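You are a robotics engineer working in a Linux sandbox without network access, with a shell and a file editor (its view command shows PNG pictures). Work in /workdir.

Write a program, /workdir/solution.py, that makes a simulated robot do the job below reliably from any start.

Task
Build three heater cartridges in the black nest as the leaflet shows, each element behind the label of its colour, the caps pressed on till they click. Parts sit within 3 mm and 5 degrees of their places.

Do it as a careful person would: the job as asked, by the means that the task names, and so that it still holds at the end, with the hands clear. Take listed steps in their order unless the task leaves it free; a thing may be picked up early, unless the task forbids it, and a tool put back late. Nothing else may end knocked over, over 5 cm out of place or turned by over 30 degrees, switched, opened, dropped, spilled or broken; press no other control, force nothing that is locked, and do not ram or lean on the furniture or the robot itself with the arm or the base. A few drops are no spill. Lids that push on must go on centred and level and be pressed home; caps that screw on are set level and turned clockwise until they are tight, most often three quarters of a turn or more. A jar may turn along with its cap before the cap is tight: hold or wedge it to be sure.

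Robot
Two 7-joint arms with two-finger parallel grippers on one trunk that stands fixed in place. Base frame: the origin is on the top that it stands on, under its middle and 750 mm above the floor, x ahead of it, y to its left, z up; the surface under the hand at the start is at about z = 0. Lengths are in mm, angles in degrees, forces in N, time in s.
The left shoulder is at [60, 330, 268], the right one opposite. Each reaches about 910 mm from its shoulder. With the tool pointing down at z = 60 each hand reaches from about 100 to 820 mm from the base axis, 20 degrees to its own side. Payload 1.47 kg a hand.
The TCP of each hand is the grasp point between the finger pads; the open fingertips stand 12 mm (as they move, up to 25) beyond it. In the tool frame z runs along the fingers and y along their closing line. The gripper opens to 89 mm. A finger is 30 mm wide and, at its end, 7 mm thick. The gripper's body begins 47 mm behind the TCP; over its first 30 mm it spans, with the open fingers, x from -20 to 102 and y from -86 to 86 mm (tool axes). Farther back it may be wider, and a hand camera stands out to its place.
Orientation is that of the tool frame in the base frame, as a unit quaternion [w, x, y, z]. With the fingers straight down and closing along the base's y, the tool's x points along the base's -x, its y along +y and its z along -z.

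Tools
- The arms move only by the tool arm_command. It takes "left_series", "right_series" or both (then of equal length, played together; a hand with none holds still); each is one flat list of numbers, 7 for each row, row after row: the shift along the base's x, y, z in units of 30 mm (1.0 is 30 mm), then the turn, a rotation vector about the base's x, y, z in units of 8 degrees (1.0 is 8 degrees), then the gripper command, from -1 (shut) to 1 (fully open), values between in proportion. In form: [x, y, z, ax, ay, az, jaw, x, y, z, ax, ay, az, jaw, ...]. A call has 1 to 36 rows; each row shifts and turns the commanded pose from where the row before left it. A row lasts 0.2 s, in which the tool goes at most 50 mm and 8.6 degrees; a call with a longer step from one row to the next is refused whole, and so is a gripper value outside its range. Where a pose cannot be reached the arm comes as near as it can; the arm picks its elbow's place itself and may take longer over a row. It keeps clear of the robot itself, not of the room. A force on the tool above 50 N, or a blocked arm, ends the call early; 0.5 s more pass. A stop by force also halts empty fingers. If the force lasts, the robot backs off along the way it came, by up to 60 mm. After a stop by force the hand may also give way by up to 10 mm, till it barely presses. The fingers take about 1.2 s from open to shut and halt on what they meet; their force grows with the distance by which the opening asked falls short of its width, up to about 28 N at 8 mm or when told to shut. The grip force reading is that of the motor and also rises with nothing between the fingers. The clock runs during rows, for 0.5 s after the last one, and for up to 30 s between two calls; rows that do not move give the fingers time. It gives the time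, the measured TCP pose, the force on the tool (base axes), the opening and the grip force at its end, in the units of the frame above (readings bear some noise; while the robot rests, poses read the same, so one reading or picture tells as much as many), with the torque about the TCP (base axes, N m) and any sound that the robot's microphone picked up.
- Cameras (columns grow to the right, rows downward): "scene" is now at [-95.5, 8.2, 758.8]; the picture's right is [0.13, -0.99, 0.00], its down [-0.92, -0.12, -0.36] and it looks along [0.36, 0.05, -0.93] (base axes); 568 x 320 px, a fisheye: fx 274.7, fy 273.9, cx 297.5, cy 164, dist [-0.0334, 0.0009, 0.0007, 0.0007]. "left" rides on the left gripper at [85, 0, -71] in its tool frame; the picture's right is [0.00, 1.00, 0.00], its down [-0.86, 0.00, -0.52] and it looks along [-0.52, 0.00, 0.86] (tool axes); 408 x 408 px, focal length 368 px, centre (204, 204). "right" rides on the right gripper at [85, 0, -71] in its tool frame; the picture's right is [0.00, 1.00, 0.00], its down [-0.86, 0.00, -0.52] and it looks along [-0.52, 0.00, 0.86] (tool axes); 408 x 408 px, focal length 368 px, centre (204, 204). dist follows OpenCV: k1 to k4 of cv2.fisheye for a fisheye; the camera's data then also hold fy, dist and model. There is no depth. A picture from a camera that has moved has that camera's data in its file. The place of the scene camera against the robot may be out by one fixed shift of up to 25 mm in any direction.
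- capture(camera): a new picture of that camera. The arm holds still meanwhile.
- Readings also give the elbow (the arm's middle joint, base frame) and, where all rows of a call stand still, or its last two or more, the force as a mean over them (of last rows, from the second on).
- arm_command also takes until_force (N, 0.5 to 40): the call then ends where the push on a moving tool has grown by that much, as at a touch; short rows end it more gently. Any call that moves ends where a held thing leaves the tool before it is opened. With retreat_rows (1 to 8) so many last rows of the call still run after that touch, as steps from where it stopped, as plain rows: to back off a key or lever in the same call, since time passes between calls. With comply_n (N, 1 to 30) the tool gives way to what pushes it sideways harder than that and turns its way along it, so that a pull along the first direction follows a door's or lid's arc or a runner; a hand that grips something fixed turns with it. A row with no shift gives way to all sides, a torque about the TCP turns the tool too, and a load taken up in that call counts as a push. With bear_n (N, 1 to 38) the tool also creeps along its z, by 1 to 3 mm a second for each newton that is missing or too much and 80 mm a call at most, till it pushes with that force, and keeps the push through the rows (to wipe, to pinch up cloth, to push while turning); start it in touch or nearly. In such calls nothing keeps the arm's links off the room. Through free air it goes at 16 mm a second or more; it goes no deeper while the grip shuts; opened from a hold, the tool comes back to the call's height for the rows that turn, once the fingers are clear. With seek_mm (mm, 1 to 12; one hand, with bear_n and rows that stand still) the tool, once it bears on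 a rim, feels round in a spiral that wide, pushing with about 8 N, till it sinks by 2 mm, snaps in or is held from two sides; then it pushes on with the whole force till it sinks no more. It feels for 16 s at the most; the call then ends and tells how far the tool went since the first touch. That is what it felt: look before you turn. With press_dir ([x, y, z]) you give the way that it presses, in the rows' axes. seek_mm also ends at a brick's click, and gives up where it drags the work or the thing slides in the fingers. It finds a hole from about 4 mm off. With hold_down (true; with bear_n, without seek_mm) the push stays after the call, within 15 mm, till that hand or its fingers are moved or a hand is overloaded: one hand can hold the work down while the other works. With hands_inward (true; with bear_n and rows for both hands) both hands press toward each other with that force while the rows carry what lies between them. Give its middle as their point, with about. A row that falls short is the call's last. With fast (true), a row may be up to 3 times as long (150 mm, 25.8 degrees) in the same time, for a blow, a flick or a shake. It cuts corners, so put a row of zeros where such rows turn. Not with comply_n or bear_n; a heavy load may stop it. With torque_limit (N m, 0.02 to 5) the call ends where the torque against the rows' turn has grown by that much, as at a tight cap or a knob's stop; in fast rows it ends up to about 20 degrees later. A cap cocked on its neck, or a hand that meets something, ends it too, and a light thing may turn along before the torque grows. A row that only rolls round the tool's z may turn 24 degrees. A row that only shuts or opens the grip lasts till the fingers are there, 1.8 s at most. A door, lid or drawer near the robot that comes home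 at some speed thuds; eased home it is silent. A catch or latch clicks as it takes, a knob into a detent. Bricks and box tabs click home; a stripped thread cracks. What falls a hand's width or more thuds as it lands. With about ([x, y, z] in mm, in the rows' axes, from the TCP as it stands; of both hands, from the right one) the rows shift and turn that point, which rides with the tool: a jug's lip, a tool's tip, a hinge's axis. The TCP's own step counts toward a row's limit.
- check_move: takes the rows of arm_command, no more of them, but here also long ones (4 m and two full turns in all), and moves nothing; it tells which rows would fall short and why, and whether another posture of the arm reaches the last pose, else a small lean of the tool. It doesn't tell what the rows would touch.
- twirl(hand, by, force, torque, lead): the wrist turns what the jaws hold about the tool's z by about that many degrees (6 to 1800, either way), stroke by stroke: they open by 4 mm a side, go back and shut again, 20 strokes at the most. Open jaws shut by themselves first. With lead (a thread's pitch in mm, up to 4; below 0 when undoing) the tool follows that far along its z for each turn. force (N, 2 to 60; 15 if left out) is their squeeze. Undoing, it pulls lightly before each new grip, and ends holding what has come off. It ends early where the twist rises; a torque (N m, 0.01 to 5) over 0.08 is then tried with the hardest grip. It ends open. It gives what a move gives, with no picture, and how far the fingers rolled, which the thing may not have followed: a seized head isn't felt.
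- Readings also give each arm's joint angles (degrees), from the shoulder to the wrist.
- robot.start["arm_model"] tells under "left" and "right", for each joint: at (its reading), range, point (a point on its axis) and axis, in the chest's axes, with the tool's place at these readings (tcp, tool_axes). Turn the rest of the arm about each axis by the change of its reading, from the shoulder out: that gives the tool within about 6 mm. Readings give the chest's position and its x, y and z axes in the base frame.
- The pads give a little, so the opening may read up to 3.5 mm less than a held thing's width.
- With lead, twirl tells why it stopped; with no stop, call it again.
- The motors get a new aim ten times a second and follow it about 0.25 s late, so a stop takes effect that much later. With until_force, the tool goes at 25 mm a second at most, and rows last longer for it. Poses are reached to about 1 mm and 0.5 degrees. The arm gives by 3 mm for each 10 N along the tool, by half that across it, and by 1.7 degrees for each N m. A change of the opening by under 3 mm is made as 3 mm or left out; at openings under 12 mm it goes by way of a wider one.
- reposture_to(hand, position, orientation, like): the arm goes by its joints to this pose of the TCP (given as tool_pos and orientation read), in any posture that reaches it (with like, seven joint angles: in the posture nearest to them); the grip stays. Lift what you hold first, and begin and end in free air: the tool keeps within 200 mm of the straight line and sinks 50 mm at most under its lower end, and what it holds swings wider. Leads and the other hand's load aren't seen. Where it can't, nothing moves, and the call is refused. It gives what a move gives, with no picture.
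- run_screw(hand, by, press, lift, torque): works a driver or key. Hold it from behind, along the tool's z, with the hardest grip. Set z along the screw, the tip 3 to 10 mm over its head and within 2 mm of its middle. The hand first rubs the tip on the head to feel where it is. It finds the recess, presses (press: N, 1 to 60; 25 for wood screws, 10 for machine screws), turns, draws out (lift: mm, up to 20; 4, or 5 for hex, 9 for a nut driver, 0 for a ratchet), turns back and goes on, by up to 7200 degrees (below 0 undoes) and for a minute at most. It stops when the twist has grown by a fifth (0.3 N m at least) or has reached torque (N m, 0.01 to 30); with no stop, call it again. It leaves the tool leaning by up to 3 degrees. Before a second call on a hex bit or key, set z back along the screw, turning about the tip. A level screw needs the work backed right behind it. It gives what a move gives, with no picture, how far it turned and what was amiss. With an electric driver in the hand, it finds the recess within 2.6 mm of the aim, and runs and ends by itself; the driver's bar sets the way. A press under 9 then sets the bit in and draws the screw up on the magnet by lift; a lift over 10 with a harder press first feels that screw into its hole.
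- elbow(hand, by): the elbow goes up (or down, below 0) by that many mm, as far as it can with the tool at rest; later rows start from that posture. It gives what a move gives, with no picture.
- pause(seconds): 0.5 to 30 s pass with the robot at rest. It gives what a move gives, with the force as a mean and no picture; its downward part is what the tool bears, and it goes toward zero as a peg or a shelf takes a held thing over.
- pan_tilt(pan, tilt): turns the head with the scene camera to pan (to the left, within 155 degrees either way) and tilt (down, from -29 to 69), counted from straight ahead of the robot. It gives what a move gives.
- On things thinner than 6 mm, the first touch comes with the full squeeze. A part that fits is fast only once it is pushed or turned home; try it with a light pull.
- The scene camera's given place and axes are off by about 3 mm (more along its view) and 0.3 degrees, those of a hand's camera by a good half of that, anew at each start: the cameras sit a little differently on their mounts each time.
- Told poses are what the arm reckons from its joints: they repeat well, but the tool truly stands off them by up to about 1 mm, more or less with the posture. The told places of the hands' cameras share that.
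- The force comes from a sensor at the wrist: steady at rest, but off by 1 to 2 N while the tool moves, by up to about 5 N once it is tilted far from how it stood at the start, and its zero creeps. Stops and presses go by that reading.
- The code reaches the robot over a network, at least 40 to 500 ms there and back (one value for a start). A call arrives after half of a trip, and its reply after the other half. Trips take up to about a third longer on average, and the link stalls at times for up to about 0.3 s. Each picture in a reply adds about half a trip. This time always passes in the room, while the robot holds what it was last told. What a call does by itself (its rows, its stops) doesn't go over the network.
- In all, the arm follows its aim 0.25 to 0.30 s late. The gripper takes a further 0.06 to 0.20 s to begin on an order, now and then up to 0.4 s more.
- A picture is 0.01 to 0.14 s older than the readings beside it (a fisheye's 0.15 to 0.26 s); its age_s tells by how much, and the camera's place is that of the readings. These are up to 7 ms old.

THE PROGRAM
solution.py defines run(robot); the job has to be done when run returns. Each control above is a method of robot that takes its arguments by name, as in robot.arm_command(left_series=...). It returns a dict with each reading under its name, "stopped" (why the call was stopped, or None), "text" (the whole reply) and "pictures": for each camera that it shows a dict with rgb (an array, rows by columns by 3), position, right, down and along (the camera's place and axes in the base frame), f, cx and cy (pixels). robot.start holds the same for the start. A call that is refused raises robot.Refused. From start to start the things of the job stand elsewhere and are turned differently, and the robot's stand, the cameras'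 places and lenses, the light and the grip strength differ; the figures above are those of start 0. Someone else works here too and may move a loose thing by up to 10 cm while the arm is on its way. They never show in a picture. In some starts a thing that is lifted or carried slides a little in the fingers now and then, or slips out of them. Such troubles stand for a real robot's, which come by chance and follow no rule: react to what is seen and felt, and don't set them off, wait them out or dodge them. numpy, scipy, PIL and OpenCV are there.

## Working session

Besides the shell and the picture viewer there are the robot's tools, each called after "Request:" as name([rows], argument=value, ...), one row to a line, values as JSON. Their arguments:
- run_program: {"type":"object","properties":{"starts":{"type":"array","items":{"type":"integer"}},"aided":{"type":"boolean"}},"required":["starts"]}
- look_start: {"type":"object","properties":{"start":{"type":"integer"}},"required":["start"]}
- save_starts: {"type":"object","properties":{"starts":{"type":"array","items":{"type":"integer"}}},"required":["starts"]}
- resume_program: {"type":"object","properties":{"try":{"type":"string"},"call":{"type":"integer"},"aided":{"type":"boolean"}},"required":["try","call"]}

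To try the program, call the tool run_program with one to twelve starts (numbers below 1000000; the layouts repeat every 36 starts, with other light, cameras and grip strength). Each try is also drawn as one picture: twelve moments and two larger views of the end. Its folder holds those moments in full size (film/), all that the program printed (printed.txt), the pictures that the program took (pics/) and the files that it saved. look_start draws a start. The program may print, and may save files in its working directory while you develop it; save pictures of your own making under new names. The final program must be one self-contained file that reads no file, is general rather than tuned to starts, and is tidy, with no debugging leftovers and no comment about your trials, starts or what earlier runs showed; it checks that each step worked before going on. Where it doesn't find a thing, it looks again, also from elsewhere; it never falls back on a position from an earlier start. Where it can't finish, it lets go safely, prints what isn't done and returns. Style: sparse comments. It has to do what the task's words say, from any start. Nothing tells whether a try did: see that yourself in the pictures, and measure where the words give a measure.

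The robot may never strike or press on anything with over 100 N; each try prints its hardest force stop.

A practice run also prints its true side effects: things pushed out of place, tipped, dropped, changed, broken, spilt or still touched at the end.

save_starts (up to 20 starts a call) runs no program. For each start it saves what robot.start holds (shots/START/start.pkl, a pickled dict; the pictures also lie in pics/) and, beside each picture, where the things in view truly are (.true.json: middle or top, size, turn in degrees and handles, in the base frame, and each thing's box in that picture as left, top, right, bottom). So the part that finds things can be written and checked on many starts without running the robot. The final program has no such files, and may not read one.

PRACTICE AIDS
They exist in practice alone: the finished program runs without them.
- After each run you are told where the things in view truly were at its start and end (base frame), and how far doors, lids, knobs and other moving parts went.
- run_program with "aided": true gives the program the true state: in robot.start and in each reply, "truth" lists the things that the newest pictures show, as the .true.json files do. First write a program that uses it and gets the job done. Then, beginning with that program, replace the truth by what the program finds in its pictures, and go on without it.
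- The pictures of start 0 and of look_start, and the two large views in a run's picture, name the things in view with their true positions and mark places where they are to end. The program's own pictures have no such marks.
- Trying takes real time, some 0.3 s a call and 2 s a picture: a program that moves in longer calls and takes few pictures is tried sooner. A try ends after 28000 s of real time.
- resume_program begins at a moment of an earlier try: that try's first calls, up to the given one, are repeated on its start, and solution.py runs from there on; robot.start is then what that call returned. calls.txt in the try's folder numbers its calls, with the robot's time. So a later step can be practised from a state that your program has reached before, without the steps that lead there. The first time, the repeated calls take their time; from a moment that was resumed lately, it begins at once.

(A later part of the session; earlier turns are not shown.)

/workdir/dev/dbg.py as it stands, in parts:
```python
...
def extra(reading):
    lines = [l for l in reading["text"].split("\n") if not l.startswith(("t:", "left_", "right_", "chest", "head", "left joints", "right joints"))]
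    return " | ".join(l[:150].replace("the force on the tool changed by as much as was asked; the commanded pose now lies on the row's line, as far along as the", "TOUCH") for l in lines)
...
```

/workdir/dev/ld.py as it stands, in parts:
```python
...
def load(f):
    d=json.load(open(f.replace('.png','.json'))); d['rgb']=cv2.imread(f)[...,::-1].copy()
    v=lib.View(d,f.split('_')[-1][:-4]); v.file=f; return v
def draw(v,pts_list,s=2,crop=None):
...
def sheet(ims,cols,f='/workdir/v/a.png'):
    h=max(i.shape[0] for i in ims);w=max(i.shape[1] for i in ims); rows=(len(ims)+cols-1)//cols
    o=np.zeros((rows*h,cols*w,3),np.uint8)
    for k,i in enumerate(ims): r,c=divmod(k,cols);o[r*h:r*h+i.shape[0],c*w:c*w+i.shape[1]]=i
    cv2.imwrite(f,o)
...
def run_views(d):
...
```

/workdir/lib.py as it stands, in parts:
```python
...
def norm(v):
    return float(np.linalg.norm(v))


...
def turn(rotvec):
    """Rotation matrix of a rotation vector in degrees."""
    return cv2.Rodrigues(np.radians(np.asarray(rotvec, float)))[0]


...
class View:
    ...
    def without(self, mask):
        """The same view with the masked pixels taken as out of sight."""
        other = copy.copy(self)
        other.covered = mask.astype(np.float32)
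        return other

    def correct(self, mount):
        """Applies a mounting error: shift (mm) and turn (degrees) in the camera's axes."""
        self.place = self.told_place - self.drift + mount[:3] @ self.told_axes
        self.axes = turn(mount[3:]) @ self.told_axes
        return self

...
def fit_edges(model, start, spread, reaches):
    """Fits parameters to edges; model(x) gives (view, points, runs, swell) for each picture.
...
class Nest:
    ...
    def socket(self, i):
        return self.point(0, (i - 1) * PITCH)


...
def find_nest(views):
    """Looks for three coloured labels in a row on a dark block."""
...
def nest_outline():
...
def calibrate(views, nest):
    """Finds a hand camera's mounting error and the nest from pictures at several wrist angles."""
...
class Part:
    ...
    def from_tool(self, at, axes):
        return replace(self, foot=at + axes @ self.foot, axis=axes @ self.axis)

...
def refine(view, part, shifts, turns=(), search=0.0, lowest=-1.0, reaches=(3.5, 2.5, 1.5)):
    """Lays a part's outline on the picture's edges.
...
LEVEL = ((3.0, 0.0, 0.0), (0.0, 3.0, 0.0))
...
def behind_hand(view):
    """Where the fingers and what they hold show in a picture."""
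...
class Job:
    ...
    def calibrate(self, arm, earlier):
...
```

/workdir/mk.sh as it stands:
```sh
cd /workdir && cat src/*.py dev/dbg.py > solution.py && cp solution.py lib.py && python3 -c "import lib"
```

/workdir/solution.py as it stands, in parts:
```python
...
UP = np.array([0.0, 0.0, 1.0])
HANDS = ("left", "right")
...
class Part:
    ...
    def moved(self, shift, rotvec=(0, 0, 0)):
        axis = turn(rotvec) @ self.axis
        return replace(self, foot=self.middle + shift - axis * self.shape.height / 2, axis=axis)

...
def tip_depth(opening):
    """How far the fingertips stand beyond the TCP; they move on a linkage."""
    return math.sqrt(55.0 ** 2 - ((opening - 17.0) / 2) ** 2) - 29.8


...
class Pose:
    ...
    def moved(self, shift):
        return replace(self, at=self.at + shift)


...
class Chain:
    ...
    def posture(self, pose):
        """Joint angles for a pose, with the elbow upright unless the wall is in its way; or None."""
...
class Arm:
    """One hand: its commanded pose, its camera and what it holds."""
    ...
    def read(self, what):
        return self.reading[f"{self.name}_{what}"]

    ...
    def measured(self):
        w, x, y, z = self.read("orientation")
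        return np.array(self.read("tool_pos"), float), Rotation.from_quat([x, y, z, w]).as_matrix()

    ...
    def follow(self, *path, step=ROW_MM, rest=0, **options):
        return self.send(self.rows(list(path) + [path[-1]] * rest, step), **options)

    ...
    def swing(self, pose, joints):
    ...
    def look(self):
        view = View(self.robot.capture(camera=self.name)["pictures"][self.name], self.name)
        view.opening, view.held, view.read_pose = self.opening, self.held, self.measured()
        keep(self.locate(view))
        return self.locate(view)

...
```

```bash
cd /workdir && grep -E "^(pick|confirm|aside|no route|refused|check|real|TROUBLE)" runs/011_start33/log.txt | tail -16 | cut -c1-200; tail -2 runs/011_start0/log.txt;  grep -A40 "^STOP cap" runs/011_start0/log.txt | head -22 | cut -c1-330
```

```text
pick blue [288.87 307.18   0.  ] left -5.67 0 cost 23.33 back 45
confirm blue [288.87 307.18   0.  ] [288.28 308.08   0.  ] 0.92 2211
pick red [327.3  380.38   0.  ] left 10.69 0 cost 21.99 back 45
confirm red [327.3  380.38   0.  ] [326.88 380.33   0.  ] 0.92 2198
pick yellow [346.86 276.45   0.  ] left -10.56 0 cost 22.78 back 45
confirm yellow [346.86 276.45   0.  ] [346.39 276.6    0.  ] 0.99 2244
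pick wick [213.28 106.57   0.  ] left -10.54 0 cost 28.29 back 45
confirm wick [213.28 106.57   0.  ] [213.24 105.98   0.  ] 0.98 3452
pick wick [ 341.51 -248.81    0.  ] right 16.11 0 cost 24.81 back 45
confirm wick [ 341.51 -248.81    0.  ] [ 342.56 -247.81    0.  ] 1.0 3378
pick wick [202.28 239.17   0.  ] left 12.48 15 cost 54.37 back 45
confirm wick [202.28 239.17   0.  ] [201.89 239.15   0.  ] 1.0 4816
pick wick [201.89 239.15   0.  ] left -62.6 12 cost 59.44 back 45
confirm wick [201.89 239.15   0.  ] [207.85 241.9    0.  ] 0.03 4552
TROUBLE no way to take ('wick',)
real 867.2
right at [ 347.3 -370.5  330. ] err [ 0.02 -0.24  0.  ] F [-0.1, -0.8, -0.7] w 17.1 0.1 t 475.8 
real 1377.86
STOP cap 0 foot [ 297.18 -141.54   51.28] tips 54.9 M [0.06, 0.02, 0.0]
PIC 84 right
right at [ 297.9 -142.2   79.6] err [ 1.   0.  -0.4] F [0.1, -0.4, -0.6] w 38.9 27.1 t 373.7 
right at [ 297.8 -142.2   80.4] err [0.9 0.  0.4] F [0.0, -0.2, -0.4] w 50.8 0.1 t 375.0 
right at [ 297.6 -142.5  125.6] err [ 0.63 -0.35  0.6 ] F [0.2, -0.1, -0.5] w 50.8 0.1 t 376.2 
PIC 85 right
right at [ 298.9 -142.   115.2] err [ 0.86 -0.15  0.2 ] F [0.1, -0.2, 0.1] w 16.8 0.0 t 378.2 
right at [ 298.6 -141.7   91.7] err [ 0.56  0.15 16.7 ] F [-0.1, -0.8, 1.4] w 16.8 0.4 t 380.1 stopped in row 2 (right hand): the force on the tool changed by as much as was asked; the commanded pose now lies on the row's line, as far along as t
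TOUCH cap 66.5
right at [ 299.5 -141.4   92. ] err [ 0.9  0.3 12.3] F [-0.5, -0.3, 1.2] w 16.8 0.3 t 381.6 stopped in row 5 (right hand): the force on the tool changed by as much as was asked; the commanded pose now lies on the row's line, as far along as t
PRESS cap 66.8 [-0.5, -0.3, 1.2]
right at [ 299.6 -141.4   91.9] err [ 0.1  0.  11.9] F [-0.4, -0.3, 1.1] w 16.8 0.1 t 383.2 stopped in row 5 (right hand): the force on the tool changed by as much as was asked; the commanded pose now lies on the row's line, as far along as t
PRESS cap 66.7 [-0.4, -0.3, 1.1]
right at [ 299.3 -141.3   92. ] err [-0.3  0.1 12.1] F [-0.4, -0.7, 0.3] w 16.8 0.2 t 384.7 stopped in row 4 (right hand): the force on the tool changed by as much as was asked; the commanded pose now lies on the row's line, as far along as t
PRESS cap 66.8 [-0.4, -0.7, 0.3]
right at [ 297.9 -143.1  130. ] err [-0.14 -1.25  0.  ] F [0.2, -0.3, -0.3] w 16.8 0.1 t 385.7 
PIC 86 right
pick cap [ 367.33 -352.7     0.  ] right -4.24 0 cost 23.45 back 45
swing [ -4. -34.  -0. 166.   0.  49.  -0.] [ 0. -0. -0. -0. -0.  0. -0.]
right at [ 322.3 -349.7  125. ] err [-0.15 -0.33  0.  ] F [-0.1, -0.3, -0.1] w 16.8 0.1 t 387.8 
PIC 87 right
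confirm cap [ 367.33 -352.7     0.  ] [ 367.45 -351.13    0.  ] 0.81 5717
```

```bash
cd /workdir && tail -8 runs/011_start0/calls.txt; cat > dev/r1.py <<'E'

def run(robot):
    arm = Arm(robot, "right")
    for k, (x, y) in enumerate([(297.2, -141.6), (297.4, -79.8), (297.1, -18)]):
        pose = Pose(np.array([x, y, 125.0]), 40.0)
        arm.asked = 17.0
        arm.swing(pose, arm.chain.posture(pose))
        arm.follow(pose.moved(-40 * UP), until_force=3.0)
        z0 = arm.measured()[0][2]
        print("touch", z0 - tip_depth(17))
        if k == 0:
            for _ in range(7):
                ok = arm.follow(arm.pose.moved(-2 * UP), step=2, rest=2)
                print(" ", round(arm.measured()[0][2] - z0, 1), arm.read("force"), extra(arm.reading), [n for n in arm.reading if "sound" in n])
        elif k == 1:
            arm.follow(arm.pose, rest=6, bear_n=38)
            print(" ", round(arm.measured()[0][2] - z0, 1), arm.read("force"), extra(arm.reading))
        else:
            arm.follow(arm.pose.moved(-20 * UP), step=2, until_force=40.0)
            print(" ", round(arm.measured()[0][2] - z0, 1), arm.read("force"), extra(arm.reading))
        arm.follow(pose.moved(-25 * UP))
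        arm.follow(pose.moved(-45 * UP), until_force=3.0)
        print("after", arm.measured()[0][2] - tip_depth(17))
        arm.follow(pose.moved(10 * UP))
    arm.look()
E
cat src/*.py dev/dbg.py dev/r1.py > solution.py
```

```text
338 467.2 s arm_command
339 468.7 s arm_command
340 470.2 s arm_command
341 471.8 s arm_command
342 472.8 s arm_command
343 472.9 s capture
344 473.8 s reposture_to
345 475.8 s reposture_to
```

Request:
resume_program(try="011_start0", call=345, aided=true)

```text
start 0: the program crashed; ended at 476 s after 0 calls; force stops 0; side effects: none; picture: runs/012_start0/film.png
truly, at the start (base frame, mm): cartridge barrel middle [225.0, 56.0, 26.0], turned -167.0 degrees; red heater element middle [360.0, 68.0, 33.0], turned -92.0 degrees; wick tube middle [170.0, 29.0, 20.0], turned 40.0 degrees; silicone seal middle [195.0, -132.0, 4.0], turned 59.0 degrees; cartridge barrel middle [424.0, 140.0, 26.0], turned 142.0 degrees; yellow heater element middle [277.0, 219.0, 33.0], turned -115.0 degrees; wick tube middle [445.0, 14.0, 20.0], turned -176.0 degrees; silicone seal middle [390.0, -11.0, 4.0], turned 133.0 degrees; cartridge barrel middle [389.0, -255.0, 26.0], turned -82.0 degrees; blue heater element middle [152.0, 121.0, 33.0], turned 10.0 degrees; wick tube middle [47.0, -199.0, 20.0], turned 178.0 degrees; silicone seal middle [367.0, -106.0, 4.0], turned -11.0 degrees; end cap middle [208.0, -295.0, 8.0], turned -76.0 degrees; end cap middle [310.0, -435.0, 8.0], turned -69.0 degrees; end cap middle [366.0, -351.0, 8.0], turned -162.0 degrees; leaflet middle [618.0, -71.0, 133.0], turned -87.0 degrees
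truly, at the end (base frame, mm): red heater element middle [297.0, -17.0, 43.0], turned -99.0 degrees; cartridge barrel middle [297.0, -81.0, 32.0], turned 111.0 degrees; wick tube middle [296.0, -81.0, 35.0], turned 159.0 degrees; silicone seal middle [297.0, -81.0, 59.0], turned 127.0 degrees; cartridge barrel middle [297.0, -142.0, 32.0], turned -62.0 degrees; end cap middle [297.0, -18.0, 59.0], turned -36.0 degrees; end cap middle [297.0, -142.0, 59.0], turned -8.0 degrees; end cap middle [297.0, -81.0, 60.0], turned -112.0 degrees
Traceback (most recent call last):
  File "solution.py", line 1272, in run
    arm = Arm(robot, "right")
  File "solution.py", line 793, in __init__
    first = View(robot.start["pictures"][name], name)
                 ~~~~~~~~~~~~~~~~~~~~~~~^^^^^^
KeyError: 'right'
```

```bash
cd /workdir && python3 - <<'E'
import pickle
d=pickle.load(open('shots/0/start.pkl','rb'))
pre=f'''
def fake(robot):
    robot.start.setdefault("arm_model", {d['arm_model']!r})
    robot.start["pictures"] = {{h: robot.capture(camera=h)["pictures"][h] for h in HANDS}}
'''
open('dev/fake0.py','w').write(pre)
s=open('dev/r1.py').read().replace('    arm = Arm(robot, "right")','    fake(robot)\n    arm = Arm(robot, "right")')
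open('dev/r1.py','w').write(s)
E
cat src/*.py dev/dbg.py dev/fake0.py dev/r1.py > solution.py
```

```text
(no output)
```

Request:
resume_program(try="011_start0", call=345, aided=true)

```text
start 0: the program ran to its end; ended at 511 s after 27 calls; force stops 0; side effects: none; picture: runs/013_start0/film.png
truly, at the start (base frame, mm): cartridge barrel middle [225.0, 56.0, 26.0], turned -167.0 degrees; red heater element middle [360.0, 68.0, 33.0], turned -92.0 degrees; wick tube middle [170.0, 29.0, 20.0], turned 40.0 degrees; silicone seal middle [195.0, -132.0, 4.0], turned 59.0 degrees; cartridge barrel middle [424.0, 140.0, 26.0], turned 142.0 degrees; yellow heater element middle [277.0, 219.0, 33.0], turned -115.0 degrees; wick tube middle [445.0, 14.0, 20.0], turned -176.0 degrees; silicone seal middle [390.0, -11.0, 4.0], turned 133.0 degrees; cartridge barrel middle [389.0, -255.0, 26.0], turned -82.0 degrees; blue heater element middle [152.0, 121.0, 33.0], turned 10.0 degrees; wick tube middle [47.0, -199.0, 20.0], turned 178.0 degrees; silicone seal middle [367.0, -106.0, 4.0], turned -11.0 degrees; end cap middle [208.0, -295.0, 8.0], turned -76.0 degrees; end cap middle [310.0, -435.0, 8.0], turned -69.0 degrees; end cap middle [366.0, -351.0, 8.0], turned -162.0 degrees; leaflet middle [618.0, -71.0, 133.0], turned -87.0 degrees
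truly, at the end (base frame, mm): cartridge barrel middle [297.0, -18.0, 32.0], turned -163.0 degrees; red heater element middle [297.0, -17.0, 43.0], turned -99.0 degrees; cartridge barrel middle [298.0, -80.0, 32.0], turned 111.0 degrees; yellow heater element middle [297.0, -80.0, 43.0], turned -141.0 degrees; cartridge barrel middle [297.0, -143.0, 32.0], turned -62.0 degrees; blue heater element middle [296.0, -143.0, 43.0], turned 11.0 degrees; end cap middle [297.0, -18.0, 59.0], turned -37.0 degrees; end cap middle [297.0, -143.0, 59.0], turned -8.0 degrees; end cap middle [298.0, -80.0, 59.0], turned -112.0 degrees; leaflet middle [618.0, -71.0, 133.0], turned -87.0 degrees
touch 66.89999999999999
  -0.2 [-1.9, -1.8, 4.8]  []
  -0.3 [-3.4, -3.0, 10.2]  []
  -0.6 [-5.6, -4.5, 15.4]  []
  -0.7 [-6.4, -4.7, 19.5]  []
  -0.8 [-7.6, -6.0, 24.4]  []
  -1.4 [-8.9, -4.7, 25.9]  []
  -1.4 [-10.5, -7.2, 32.0]  []
after 66.8
touch 68.0
  -2.1 [-8.4, -8.3, 35.8] heard: snap
after 66.6
touch 67.0
  -0.3 [-0.8, -1.4, 2.9] stopped in row 10 (right hand): the force on the tool changed by as much as was asked; the commanded pose now lies on the row's line, as far along as 
after 66.89999999999999
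```

```bash
cd /workdir && for s in 0 7 33; do echo == $s; grep -n -A1 "heard" runs/011_start$s/log.txt | sed 's/stopped in row.*as far along as t//' | cut -c1-200; done; grep -B3 -A12 "^confirm wick .202.28" runs/011_start33/log.txt | cut -c1-200
```

```text
== 0
400:right at [ 296.9 -142.2   79. ] err [-0.86  0.27 51.28] F [1.0, 0.3, -0.7] w 38.9 27.5 t 372.7 heard: snap | 
401-STOP cap 0 foot [ 297.18 -141.54   51.28] tips 54.9 M [0.06, 0.02, 0.0]
--
489:right at [297.1 -18.7  79.6] err [ 0.45  0.73 51.19] F [0.8, 1.0, -0.9] w 38.9 27.2 t 459.8 heard: snap | 
490-STOP cap 2 foot [297.09 -18.01  51.19] tips 55.5 M [0.22, -0.03, 0.0]
== 7
421:right at [297.4 -41.6  79.2] err [ 0.98  0.52 51.06] F [-0.3, -0.5, -0.3] w 38.8 27.6 t 407.3 heard: snap | 
422-STOP cap 0 foot [297.48 -41.33  51.06] tips 55.09 M [0.09, -0.06, -0.01]
== 33
swing [ 25. -54.  -0. 174.   9.  72.  33.] [ 0. -0. -0.  0. -0. -0.  1.]
left at [183.  234.9 122.3] err [-0.07 -0.02 -0.22] F [-0.1, -0.5, -0.1] w 36.4 0.0 t 316.2 
PIC 59 left
confirm wick [202.28 239.17   0.  ] [201.89 239.15   0.  ] 1.0 4816
left at [226.7 243.9 122.8] err [ 0.08 -0.72  0.28] F [0.3, 0.4, -0.1] w 42.4 0.0 t 319.5 
left at [208.3 240.4  52. ] err [ 0.07 -0.15 -0.21] F [-0.3, -0.1, 0.1] w 42.4 0.1 t 323.5 
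left at [208.3 240.5  52. ] err [ 0.07 -0.05 -0.21] F [-0.4, -0.1, -0.1] w 19.2 0.0 t 325.1 
left at [208.4 240.5  52. ] err [ 0.17 -0.05 -0.21] F [-0.2, -0.1, 0.1] w 42.4 0.0 t 326.7 
left at [226.1 244.2 122.6] err [-0.52 -0.42  0.08] F [0.0, 0.5, -0.5] w 42.4 0.0 t 328.5 
pick wick [201.89 239.15   0.  ] left -62.6 12 cost 59.44 back 45
swing [ 36. -59.   0. 176.  -5.  74. -25.] [-0.  0.  0. -0.  0. -0. -0.]
left at [190.6 261.1 123.7] err [0.08 0.01 0.28] F [0.1, -0.2, -0.1] w 42.4 0.0 t 330.9 
PIC 60 left
confirm wick [201.89 239.15   0.  ] [207.85 241.9    0.  ] 0.03 4552
TROUBLE no way to take ('wick',)
real 867.2
```

```bash
cd /workdir && sh mk.sh && for s in 0 7 33; do echo == $s; grep -E "^(held|in hand|socket|barrel|stem|STOP)" runs/011_start$s/log.txt | sed -E 's/held \[([^]]*)\] \[[^]]*\] shown \[([^]]*)\].*/H \1 S \2/; s/in hand \[([^]]*)\] \[ *([^ ]*).*/| d \1 p \2/; s/ M .*//; s/foot \[[^ ]* +[^ ]* +([^]]*)\].*/\1\n/; s/ +/ /g' | tr '\n' ' ' | sed 's/  H/\nH/g' | grep -E "wick|seal|STOP barrel"; done; cat > /tmp/e.py <<'E'
import sys,time; sys.path.insert(0,'dev')
from ld import *
from lib import *
ims=[]
for s in (0,7,33):
    V=run_views(f'runs/011_start{s}')
    nest=lib.find_nest(V[:10])
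    dr={v.camera:v.drift for v in V}
    for v in V: v.drift=dr[v.camera]
    cal={h:lib.calibrate(cv,nest) for h,cv in (('right',V[10:14]),('left',V[14:18]))}
    for i,v in enumerate(V[18:],18):
        if v.held is not None and v.held.kind=='barrel' and v.tool_at[2]<85:
            m,n,_=cal[v.camera]; v.correct(m)
            p=v.held.from_tool(v.tool_at,v.tool_axes)
            k=np.argmin([norm((n.socket(k)-p.foot)[:2]) for k in range(3)])
            q=refine(v,p,LEVEL,lowest=2 if p.foot[2]>15 else 22)
            o=nest_outline(); R=turn([0,0,n.yaw]); P=n.centre+o.points@R.T; c=v.without(behind_hand(v))
            x,sh=fit_edges(lambda x:[(c,P+[x[0],x[1],0],o.runs@R.T,0.)],[0,0],[9,9],(3,2,1.5))
            d=(q.foot-n.socket(k)-[x[0],x[1],0])@v.tool_axes
            print(s,v.camera,k,'z',p.foot[2].round(1),'barrel-socket',d[:2],'nest shift',(np.r_[x,0]@v.tool_axes)[:2],round(sh,2),'inhand',((q.foot-p.foot)@v.tool_axes)[:2])
        if v.held is not None and v.held.kind in('wick','seal') and V[i-1].held is not None and V[i-2].held is None and s<10:
            ims.append(draw(v,[],2)[:700,200:620])
sheet(ims[:12],6)
E
python3 /tmp/e.py
```

```text
== 0
H 0.58 0. 54.45 S 1.55 -0.2 52.65 | d 0.16 -0.05 -0.23 p 0. socket [-0.4 -0.04 0. ] 1.0 STOP barrel 2 5.55
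H -0.31 0. 54.43 S 1. -0.22 52.74 | d 0.07 0. -0.05 p -0. socket [ 0.02 -0.07 0. ] 0.98 STOP barrel 1 22.17
H -0.29 0. 54.56 S 0.91 -0.45 53.14 | d 0.07 0.05 -0.08 p -0. socket [ 0.08 -0.24 0. ] 0.95 STOP barrel 0 -142.2 22.54
H 0.17 0. 53.12 S -0.66 0. 53.66 | d -0.19 0.07 0.45 p -0.01 barrel [-1.23 0.36 0. ] 0.91 stem [-0.03 -0.58 4. ] 1.0 STOP wick 2 30.18
H 0.12 0. 53.4 S -0.41 -0.01 53.33 | d 0.04 -0.08 -0.12 p 0.01 barrel [-0.24 0.73 0. ] 0.92 stem [-0.35 -0.47 4. ] 1.0 STOP wick 1 72.9 
H 11.03 0. 51.27 S 10.59 -1.79 52.24 H 0.47 0. 53.39 S -1.02 -1.33 55.89 | d -0.06 -0.08 0.94 p -0.03 barrel [-0.25 -0.32 0. ] 0.77 stem [0.75 1.35 4. ] 0.71 STOP wick 0 -141.17 29.91
H 0.62 0. 26.85 S -2.06 -0.3 29.91 | d -0.61 -0.01 0.77 p 0. barrel [ 0.45 -0.53 0. ] 0.76 stem [0.53 0.27 4. ] 0.95 STOP seal 0 -141.67 56.25
H 0.47 0. 26.82 S -3.48 -0.25 30.82 | d -0.28 0.05 0.36 p -0.01 barrel [-0.74 0.11 0. ] 0.65 stem [-0.1 0.16 4. ] 0.86 STOP seal 1 73.18
H -0.03 0. 26.21 S 1.18 -1.34 24.7  | d 0.22 0.07 -0.25 p -0.01 barrel [-1.17 -0.11 0. ] 0.67 stem [-0.14 0.87 4. ] 0.9 STOP seal 2 57.19
== 7
H 0.3 0. 54.4 S 1.2 -0.05 52.55 | d 0.24 0.01 -0.33 p 0. socket [-0.15 -0.1 0. ] 1.0 STOP barrel 2 5.6 
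H -0.37 0. 54.66 S 0.75 0.05 53.12 | d 0.14 -0.04 -0.16 p 0. socket [-0.12 0.01 0. ] 1.0 STOP barrel 1 5.94
H 0.04 0. 55.11 S 0.94 0.14 53.66 | d 0.42 0.06 -0.48 p 0. socket [ 0.03 -0.11 0. ] 1.0 STOP barrel 0 22.49
H -0.26 0. 53.48 S -1.38 -0.44 53.72 | d 0.38 0.32 -0.7 p 0.01 barrel [-0.33 -0.37 0. ] 0.78 stem [-0.03 1.17 4. ] 1.0 STOP wick 0 28.82
H 0.1 0. 52.99 S -0.76 0.02 53.23 | d 0.12 0.02 -0.05 p -0. barrel [-0.7 -0.21 0. ] 0.72 stem [-0.38 0.33 4. ] 0.82 STOP wick 1 71.12
H 0.07 0. 52.76 S -0.58 -0.06 52.69 | d -0.09 0.01 0.32 p -0. barrel [0.19 0.11 0. ] 0.8 stem [-1.21 0.82 4. ] 1.0 STOP wick 2 29.34
H 0.37 0. 26.51 S -3.46 0.02 30.34 | d -0.75 -0.01 0.79 p 0.03 barrel [-0.33 0.33 0. ] 0.66 stem [ 0.31 -0.07 4. ] 0.95 STOP seal 0 55.79
H -0.16 0. 26.6 S -3.52 0.08 30.07 | d -1.16 -0.09 1.19 p 0.03 barrel [ 0.04 -0.13 0. ] 0.66 stem [-1. 0.26 4. ] 0.9 STOP seal 1 55.7 
H 12.8 0. 27.99 S 9.6 -0.02 30.67 H -0.06 0. 26.65 S -3.76 -0.01 29.88 | d -0.6 0.02 0.66 p 0.01 barrel [-0.17 0.36 0. ] 0.73 stem [0.36 1.6 4. ] 0.95 STOP seal 2 55.35
== 33
H 0.03 0. 54.44 S 0.86 -0.01 52.74 | d 0.1 0.03 -0.46 p 0.01 socket [ 0.01 -0.24 0. ] 1.0 STOP barrel 2 5.86
H -0.27 0. 54.41 S 1.51 -0.03 52.87 | d 0.38 -0.02 -0.38 p -0. socket [ 0. -0.29 0. ] 1.0 STOP barrel 1 23.79
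H -0.27 0. 54.85 S 0.2 0.05 53.53 | d 0. 0. 0.03 p -0. socket [-0.13 -0.06 0. ] 1.0 STOP barrel 0 5.85
H -0.11 0. 53.66 S -1.73 1.26 56.28 | d 0.05 0.03 0.53 p -0.02 barrel [-0.45 -0.45 0. ] 0.73 stem [0.62 0.43 4. ] 1.0 STOP wick 2 29.63
H 0.29 0. 53.75 S -0.33 -0.17 53.41 | d 0.09 -0. 0. p -0. barrel [-1.18 -0.12 0. ] 0.74 stem [0.27 0.82 4. ] 1.0 STOP wick 0 29.65  
0 left 2 z 5.9 barrel-socket [-0.2  -0.36] nest shift [-0.04 -0.1 ] 0.94 inhand [-0.79 -0.1 ]
0 left 1 z 22.6 barrel-socket [0.71 0.15] nest shift [-0.16 -0.15] 0.8 inhand [-0.26  0.  ]
0 right 0 z 22.7 barrel-socket [-0.66  0.47] nest shift [-0.17 -0.24] 0.55 inhand [-0.49  0.03]
7 left 2 z 5.8 barrel-socket [-0.53 -0.09] nest shift [0.05 0.22] 0.76 inhand [-0.63  0.16]
7 left 1 z 6.0 barrel-socket [0.05 0.37] nest shift [-0.05 -0.01] 0.87 inhand [-0.19 -0.01]
7 left 0 z 22.6 barrel-socket [0.07 0.11] nest shift [ 0.   -0.02] 0.79 inhand [-0.45  0.08]
33 left 2 z 6.0 barrel-socket [1.49 0.09] nest shift [-0.39  0.19] 0.91 inhand [ 0.63 -0.04]
33 left 1 z 23.9 barrel-socket [ 1.41 -1.  ] nest shift [-0.06  0.14] 0.82 inhand [0.06 0.  ]
33 left 0 z 5.9 barrel-socket [ 0.05 -0.39] nest shift [-0.3  0. ] 0.85 inhand [ 0.24 -0.  ]
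```

View /workdir/v/a.png

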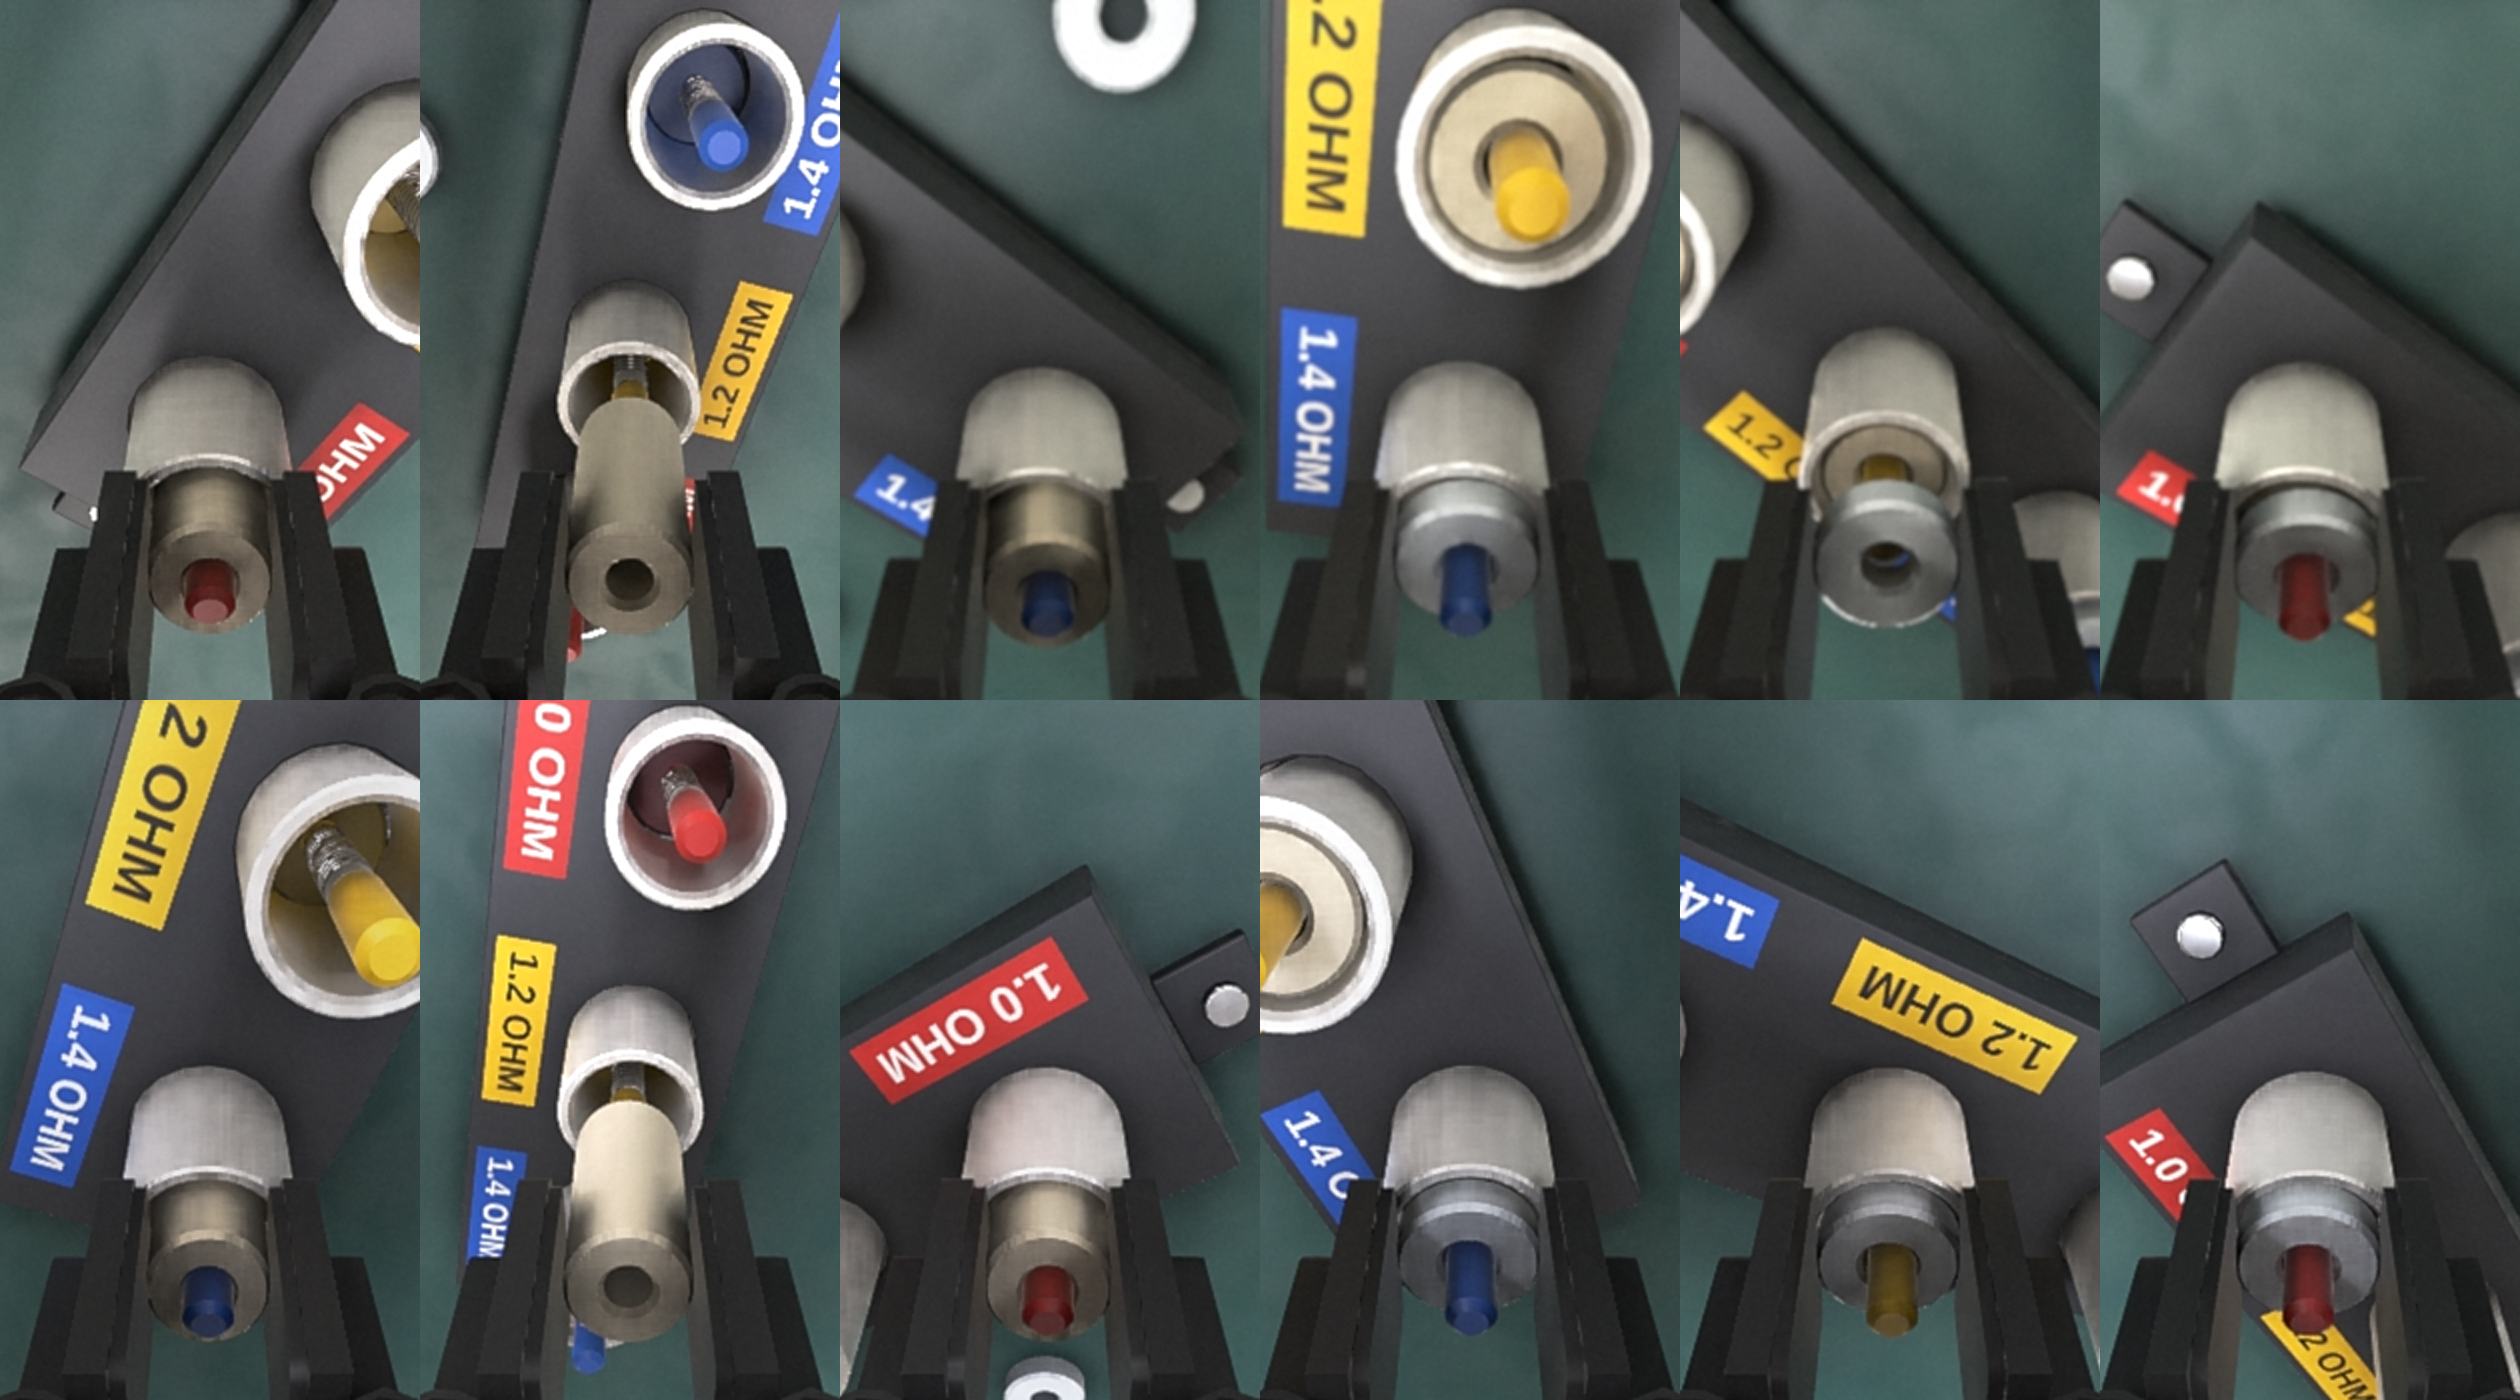

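```bash
cd /workdir && ls && cat mk.sh && wc -l src/*.py dev/*.py && cat src/00_head.py src/10_view.py src/15_edges.py
```

```text
dev
lib.py
mk.sh
pics
runs
shots
solution.py
src
start0
up.py
v
cd /workdir && cat src/*.py dev/dbg.py > solution.py && cp solution.py lib.py && python3 -c "import lib"
   59 src/00_head.py
   88 src/10_view.py
  100 src/15_edges.py
   89 src/20_nest.py
  226 src/30_parts.py
   44 src/35_hand.py
  128 src/37_bench.py
  172 src/40_arm.py
  336 src/50_job.py
   31 dev/base.py
   33 dev/c1.py
   27 dev/dbg.py
   16 dev/e1.py
   17 dev/e2.py
   31 dev/e3.py
   31 dev/e4.py
   37 dev/e5.py
    4 dev/fake0.py
   21 dev/kin.py
   51 dev/ld.py
  154 dev/old_arm.py
   26 dev/r1.py
   37 dev/vis0.py
 1758 total
"""Builds three heater cartridges: barrels, elements, wick tubes, seals, caps."""
import copy
import itertools
import math
from dataclasses import dataclass, replace

import cv2
import numpy as np
from scipy import ndimage
from scipy.optimize import least_squares
from scipy.spatial.transform import Rotation

UP = np.array([0.0, 0.0, 1.0])
HANDS = ("left", "right")
COLOURS = ("red", "yellow", "blue")


def unit(v):
    v = np.asarray(v, float)
    return v / (np.linalg.norm(v, axis=-1, keepdims=True) + 1e-12)


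def norm(v):
    return float(np.linalg.norm(v))


def wrap(angle):
    return (angle + 180.0) % 360.0 - 180.0


def heading(angle):
    return np.array([math.cos(math.radians(angle)), math.sin(math.radians(angle)), 0.0])


def bearing(v):
    return math.degrees(math.atan2(v[1], v[0]))


def turn(rotvec):
    """Rotation matrix of a rotation vector in degrees."""
    return cv2.Rodrigues(np.radians(np.asarray(rotvec, float)))[0]


def turn_between(a, b):
    return Rotation.from_matrix(b @ a.T).as_rotvec(degrees=True)


def angle_between(a, b):
    return math.degrees(math.acos(np.clip(unit(a) @ unit(b), -1, 1)))


def at_height(p, z):
    return np.array([p[0], p[1], z], float)


class Trouble(Exception):
    """A step did not work."""


# ---------------------------------------------------------------- pictures

class View:
    """A picture together with its camera's geometry."""

    def __init__(self, data, camera):
        self.camera = camera
        self.told_place = np.array(data["position"], float)
        u, _, v = np.linalg.svd(np.array([data["right"], data["down"], data["along"]], float))
        self.told_axes = u @ v
        self.place, self.axes, self.drift = self.told_place, self.told_axes, np.zeros(3)
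        self.focal = np.array([data["f"], data.get("fy", data["f"])], float)
        self.centre = np.array([data["cx"], data["cy"]], float) - 0.5
        self.dist = data.get("dist") if data.get("model") == "fisheye" else None
        self.rgb = np.asarray(data["rgb"])[..., :3].astype(np.float32)
        self.size = np.array(self.rgb.shape[1::-1])
        self.covered = None
        self._tints = None

    def without(self, mask):
        """The same view with the masked pixels taken as out of sight."""
        other = copy.copy(self)
        other.covered = mask.astype(np.float32)
        return other

    def correct(self, mount):
        """Applies a mounting error: shift (mm) and turn (degrees) in the camera's axes."""
        self.place = self.told_place - self.drift + mount[:3] @ self.told_axes
        self.axes = turn(mount[3:]) @ self.told_axes
        return self

    def _bend(self, t):
        k = self.dist
        return t * (1 + k[0] * t ** 2 + k[1] * t ** 4 + k[2] * t ** 6 + k[3] * t ** 8)

    def project(self, points):
        q = (np.asarray(points, float) - self.place) @ self.axes.T
        if self.dist is None:
            return self.centre + self.focal * q[..., :2] / np.maximum(q[..., 2:], 1.0)
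        r = np.linalg.norm(q[..., :2], axis=-1, keepdims=True) + 1e-9
        return self.centre + self.focal * q[..., :2] / r * self._bend(np.arctan2(r, q[..., 2:]))

    def on_plane(self, pixels, z):
        q = (np.asarray(pixels, float) - self.centre) / self.focal
        if self.dist is not None:
            r = np.linalg.norm(q, axis=-1, keepdims=True) + 1e-9
            t = r
            for _ in range(6):
                t = t + r - self._bend(t)
            q = q / r * np.tan(np.minimum(t, 1.5))
        ray = np.concatenate([q, np.ones_like(q[..., :1])], -1) @ self.axes
        return self.place + ray * (z - self.place[2]) / np.minimum(ray[..., 2:], -1e-3)

    def shows(self, pixels, margin=1.0):
        inside = np.all((pixels >= margin) & (pixels <= self.size - 1 - margin), axis=-1)
        return inside if self.covered is None else inside & (self.sample(pixels, self.covered) < 0.01)

    def sample(self, pixels, image=None):
        image = self.rgb if image is None else image
        at = [pixels[..., 1], pixels[..., 0]]
        if image.ndim == 2:
            return ndimage.map_coordinates(image, at, order=1, mode="nearest", output=np.float32)
        return np.stack([self.sample(pixels, image[..., c]) for c in range(image.shape[2])], -1)

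    def scale(self, point):
        """Pixels per millimetre at a point."""
        return self.focal[0] / norm(point - self.place)

    @property
    def tints(self):
        """Masks of the green table top and of the three colours; white-balanced log ratios."""
        if self._tints is None:
            rgb = cv2.GaussianBlur(self.rgb, (0, 0), 0.8) + 6
            gr, gb = np.log(rgb[..., 1] / rgb[..., 0]), np.log(rgb[..., 1] / rgb[..., 2])
            green = (gr > 0.13) & (gr < 0.55) & (gb > -0.12) & (gb < 0.3)
            if green.mean() > 0.05:
                gb = gb - np.clip(np.median(gb[green]) - 0.06, -0.08, 0.08)
                gr = gr - np.clip(np.percentile(gr[green], 70) - 0.29, -0.05, 0.06)
            light = rgb.mean(-1) - 6
            self._tints = {
                "table": (gr > 0.115) & (gb > -0.13) & (gb < 0.3) & (light > 14) & (light < 190),
                "red": (gr < -0.45) & (gb < 0.3),
                "yellow": (gb > 0.6) & (gr < 0.05) & (gr > -0.45),
                "blue": (gb < -0.3) & (gr > 0.1),
                "gr": gr, "gb": gb, "light": light}
        return self._tints


# ---------------------------------------------------------------- edge fitting

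@dataclass
class Outline:
    """Model points in a thing's own axes, with the way in which their edge runs."""
    points: np.ndarray
    runs: np.ndarray
    swell: np.ndarray

    @staticmethod
    def join(parts):
        return Outline(*(np.concatenate([getattr(p, n) for p in parts]) for n in ("points", "runs", "swell")))

    def only(self, keep):
        return Outline(self.points[keep], self.runs[keep], self.swell[keep])


def ring(radius, z, count, centre=(0.0, 0.0), swell=0.0):
    a = np.arange(count) * 2 * math.pi / count
    out = np.column_stack([np.cos(a), np.sin(a), 0 * a])
    return Outline(out * radius + [*centre, z], np.cross(UP, out), np.full(count, swell))


def rectangle(x0, x1, y0, y1, z, spacing):
    corners = np.array([[x0, y0, z], [x1, y0, z], [x1, y1, z], [x0, y1, z], [x0, y0, z]], float)
    sides = []
    for a, b in zip(corners, corners[1:]):
        s = np.arange(2.0, norm(b - a) - 1.9, spacing)[:, None]
        sides.append(Outline(a + s * unit(b - a), unit(b - a) + 0 * s, np.zeros(len(s))))
    return Outline.join(sides)


def image_normals(view, points, runs):
    pixels = view.project(points)
    along = unit(view.project(points + 0.1 * runs) - pixels)
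    return pixels, np.column_stack([along[:, 1], -along[:, 0]])


def contrast(view, pixels, normals):
    """Relative change of colour across an edge at these pixels."""
    a, b = view.sample(pixels + 0.8 * normals), view.sample(pixels - 0.8 * normals)
    return np.linalg.norm(a - b, axis=-1) / np.sqrt((a + b).mean(-1) / 2 + 20)


def find_edges(view, pixels, normals, reach):
    """The offset of the nearest clear edge along each normal, and how clear it is (0 to 1)."""
    offsets = np.arange(-reach - 0.5, reach + 0.51, 0.25)
    g = contrast(view, pixels[:, None] + offsets[:, None] * normals[:, None], normals[:, None])
    g = ndimage.gaussian_filter1d(g, 1.5, axis=1, mode="nearest")
    mid = g[:, 1:-1]
    peaks = np.where((mid >= g[:, :-2]) & (mid > g[:, 2:]), mid, 0)
    k = np.argmax(np.minimum(peaks, 4 + 0.1 * peaks) / (1 + (offsets[1:-1] / reach) ** 2), axis=1)
    i = np.arange(len(k))
    left, top, right = g[i, k], g[i, k + 1], g[i, k + 2]
    found = offsets[k + 1] + 0.125 * np.clip((right - left) / (2 * top - left - right + 1e-6), -1, 1)
    return found, np.clip((peaks[i, k] - 0.4) / 1.2, 0, 1) * view.shows(pixels, reach + 1)


def fit_edges(model, start, spread, reaches):
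    """Fits parameters to edges; model(x) gives (view, points, runs, swell) for each picture.

    The parameters are held to zero with the given spreads. Returns them with the
    share of the visible model points that lie on an edge.
    """
    x, spread, share = np.array(start, float), np.array(spread, float), 0.0
    for reach in reaches:
        aims = []
        for view, points, runs, _ in model(x):
            pixels, normals = image_normals(view, points, runs)
            found, weight = find_edges(view, pixels, normals, reach)
            aims.append((pixels + found[:, None] * normals, normals, weight, view.shows(pixels, reach + 1)))
        weight, shown = (np.concatenate([aim[k] for aim in aims]) for k in (2, 3))

        def misses(v):
            return np.concatenate([((view.project(points) - aim[0]) * aim[1]).sum(1) + swell
                                   for (view, points, _, swell), aim in zip(model(v), aims)])

        for _ in range(4):
            miss = misses(x)
            slopes = np.column_stack([(misses(x + d) - miss) / 0.01 for d in 0.01 * np.eye(len(x))])
            w = weight / (1 + (miss / (0.25 * reach)) ** 2)
            x -= np.linalg.solve((slopes.T * w) @ slopes + np.diag(1 / spread ** 2),
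                                 (slopes.T * w) @ miss + x / spread ** 2)
        share = float(np.sum((np.abs(misses(x)) < 0.8) * np.minimum(2 * weight, 1)) / max(shown.sum(), 1))
    return x, share


def best_shift(view, points, runs, shifts):
    """The shift among those given that lays the points on the strongest edges."""
    _, normals = image_normals(view, points, runs)
    pixels = view.project(points + shifts[:, None])
    strength = np.minimum(contrast(view, pixels, normals[None]), 3) * view.shows(pixels)
    return shifts[np.argmax(strength.mean(1))]


def shift_grid(reach, step, first=(1, 0, 0), second=(0, 1, 0)):
    s = np.arange(-reach, reach + 1e-6, step)
    return np.array([a * np.array(first) + b * np.array(second) for a in s for b in s if a * a + b * b <= reach ** 2 * 1.1])
```

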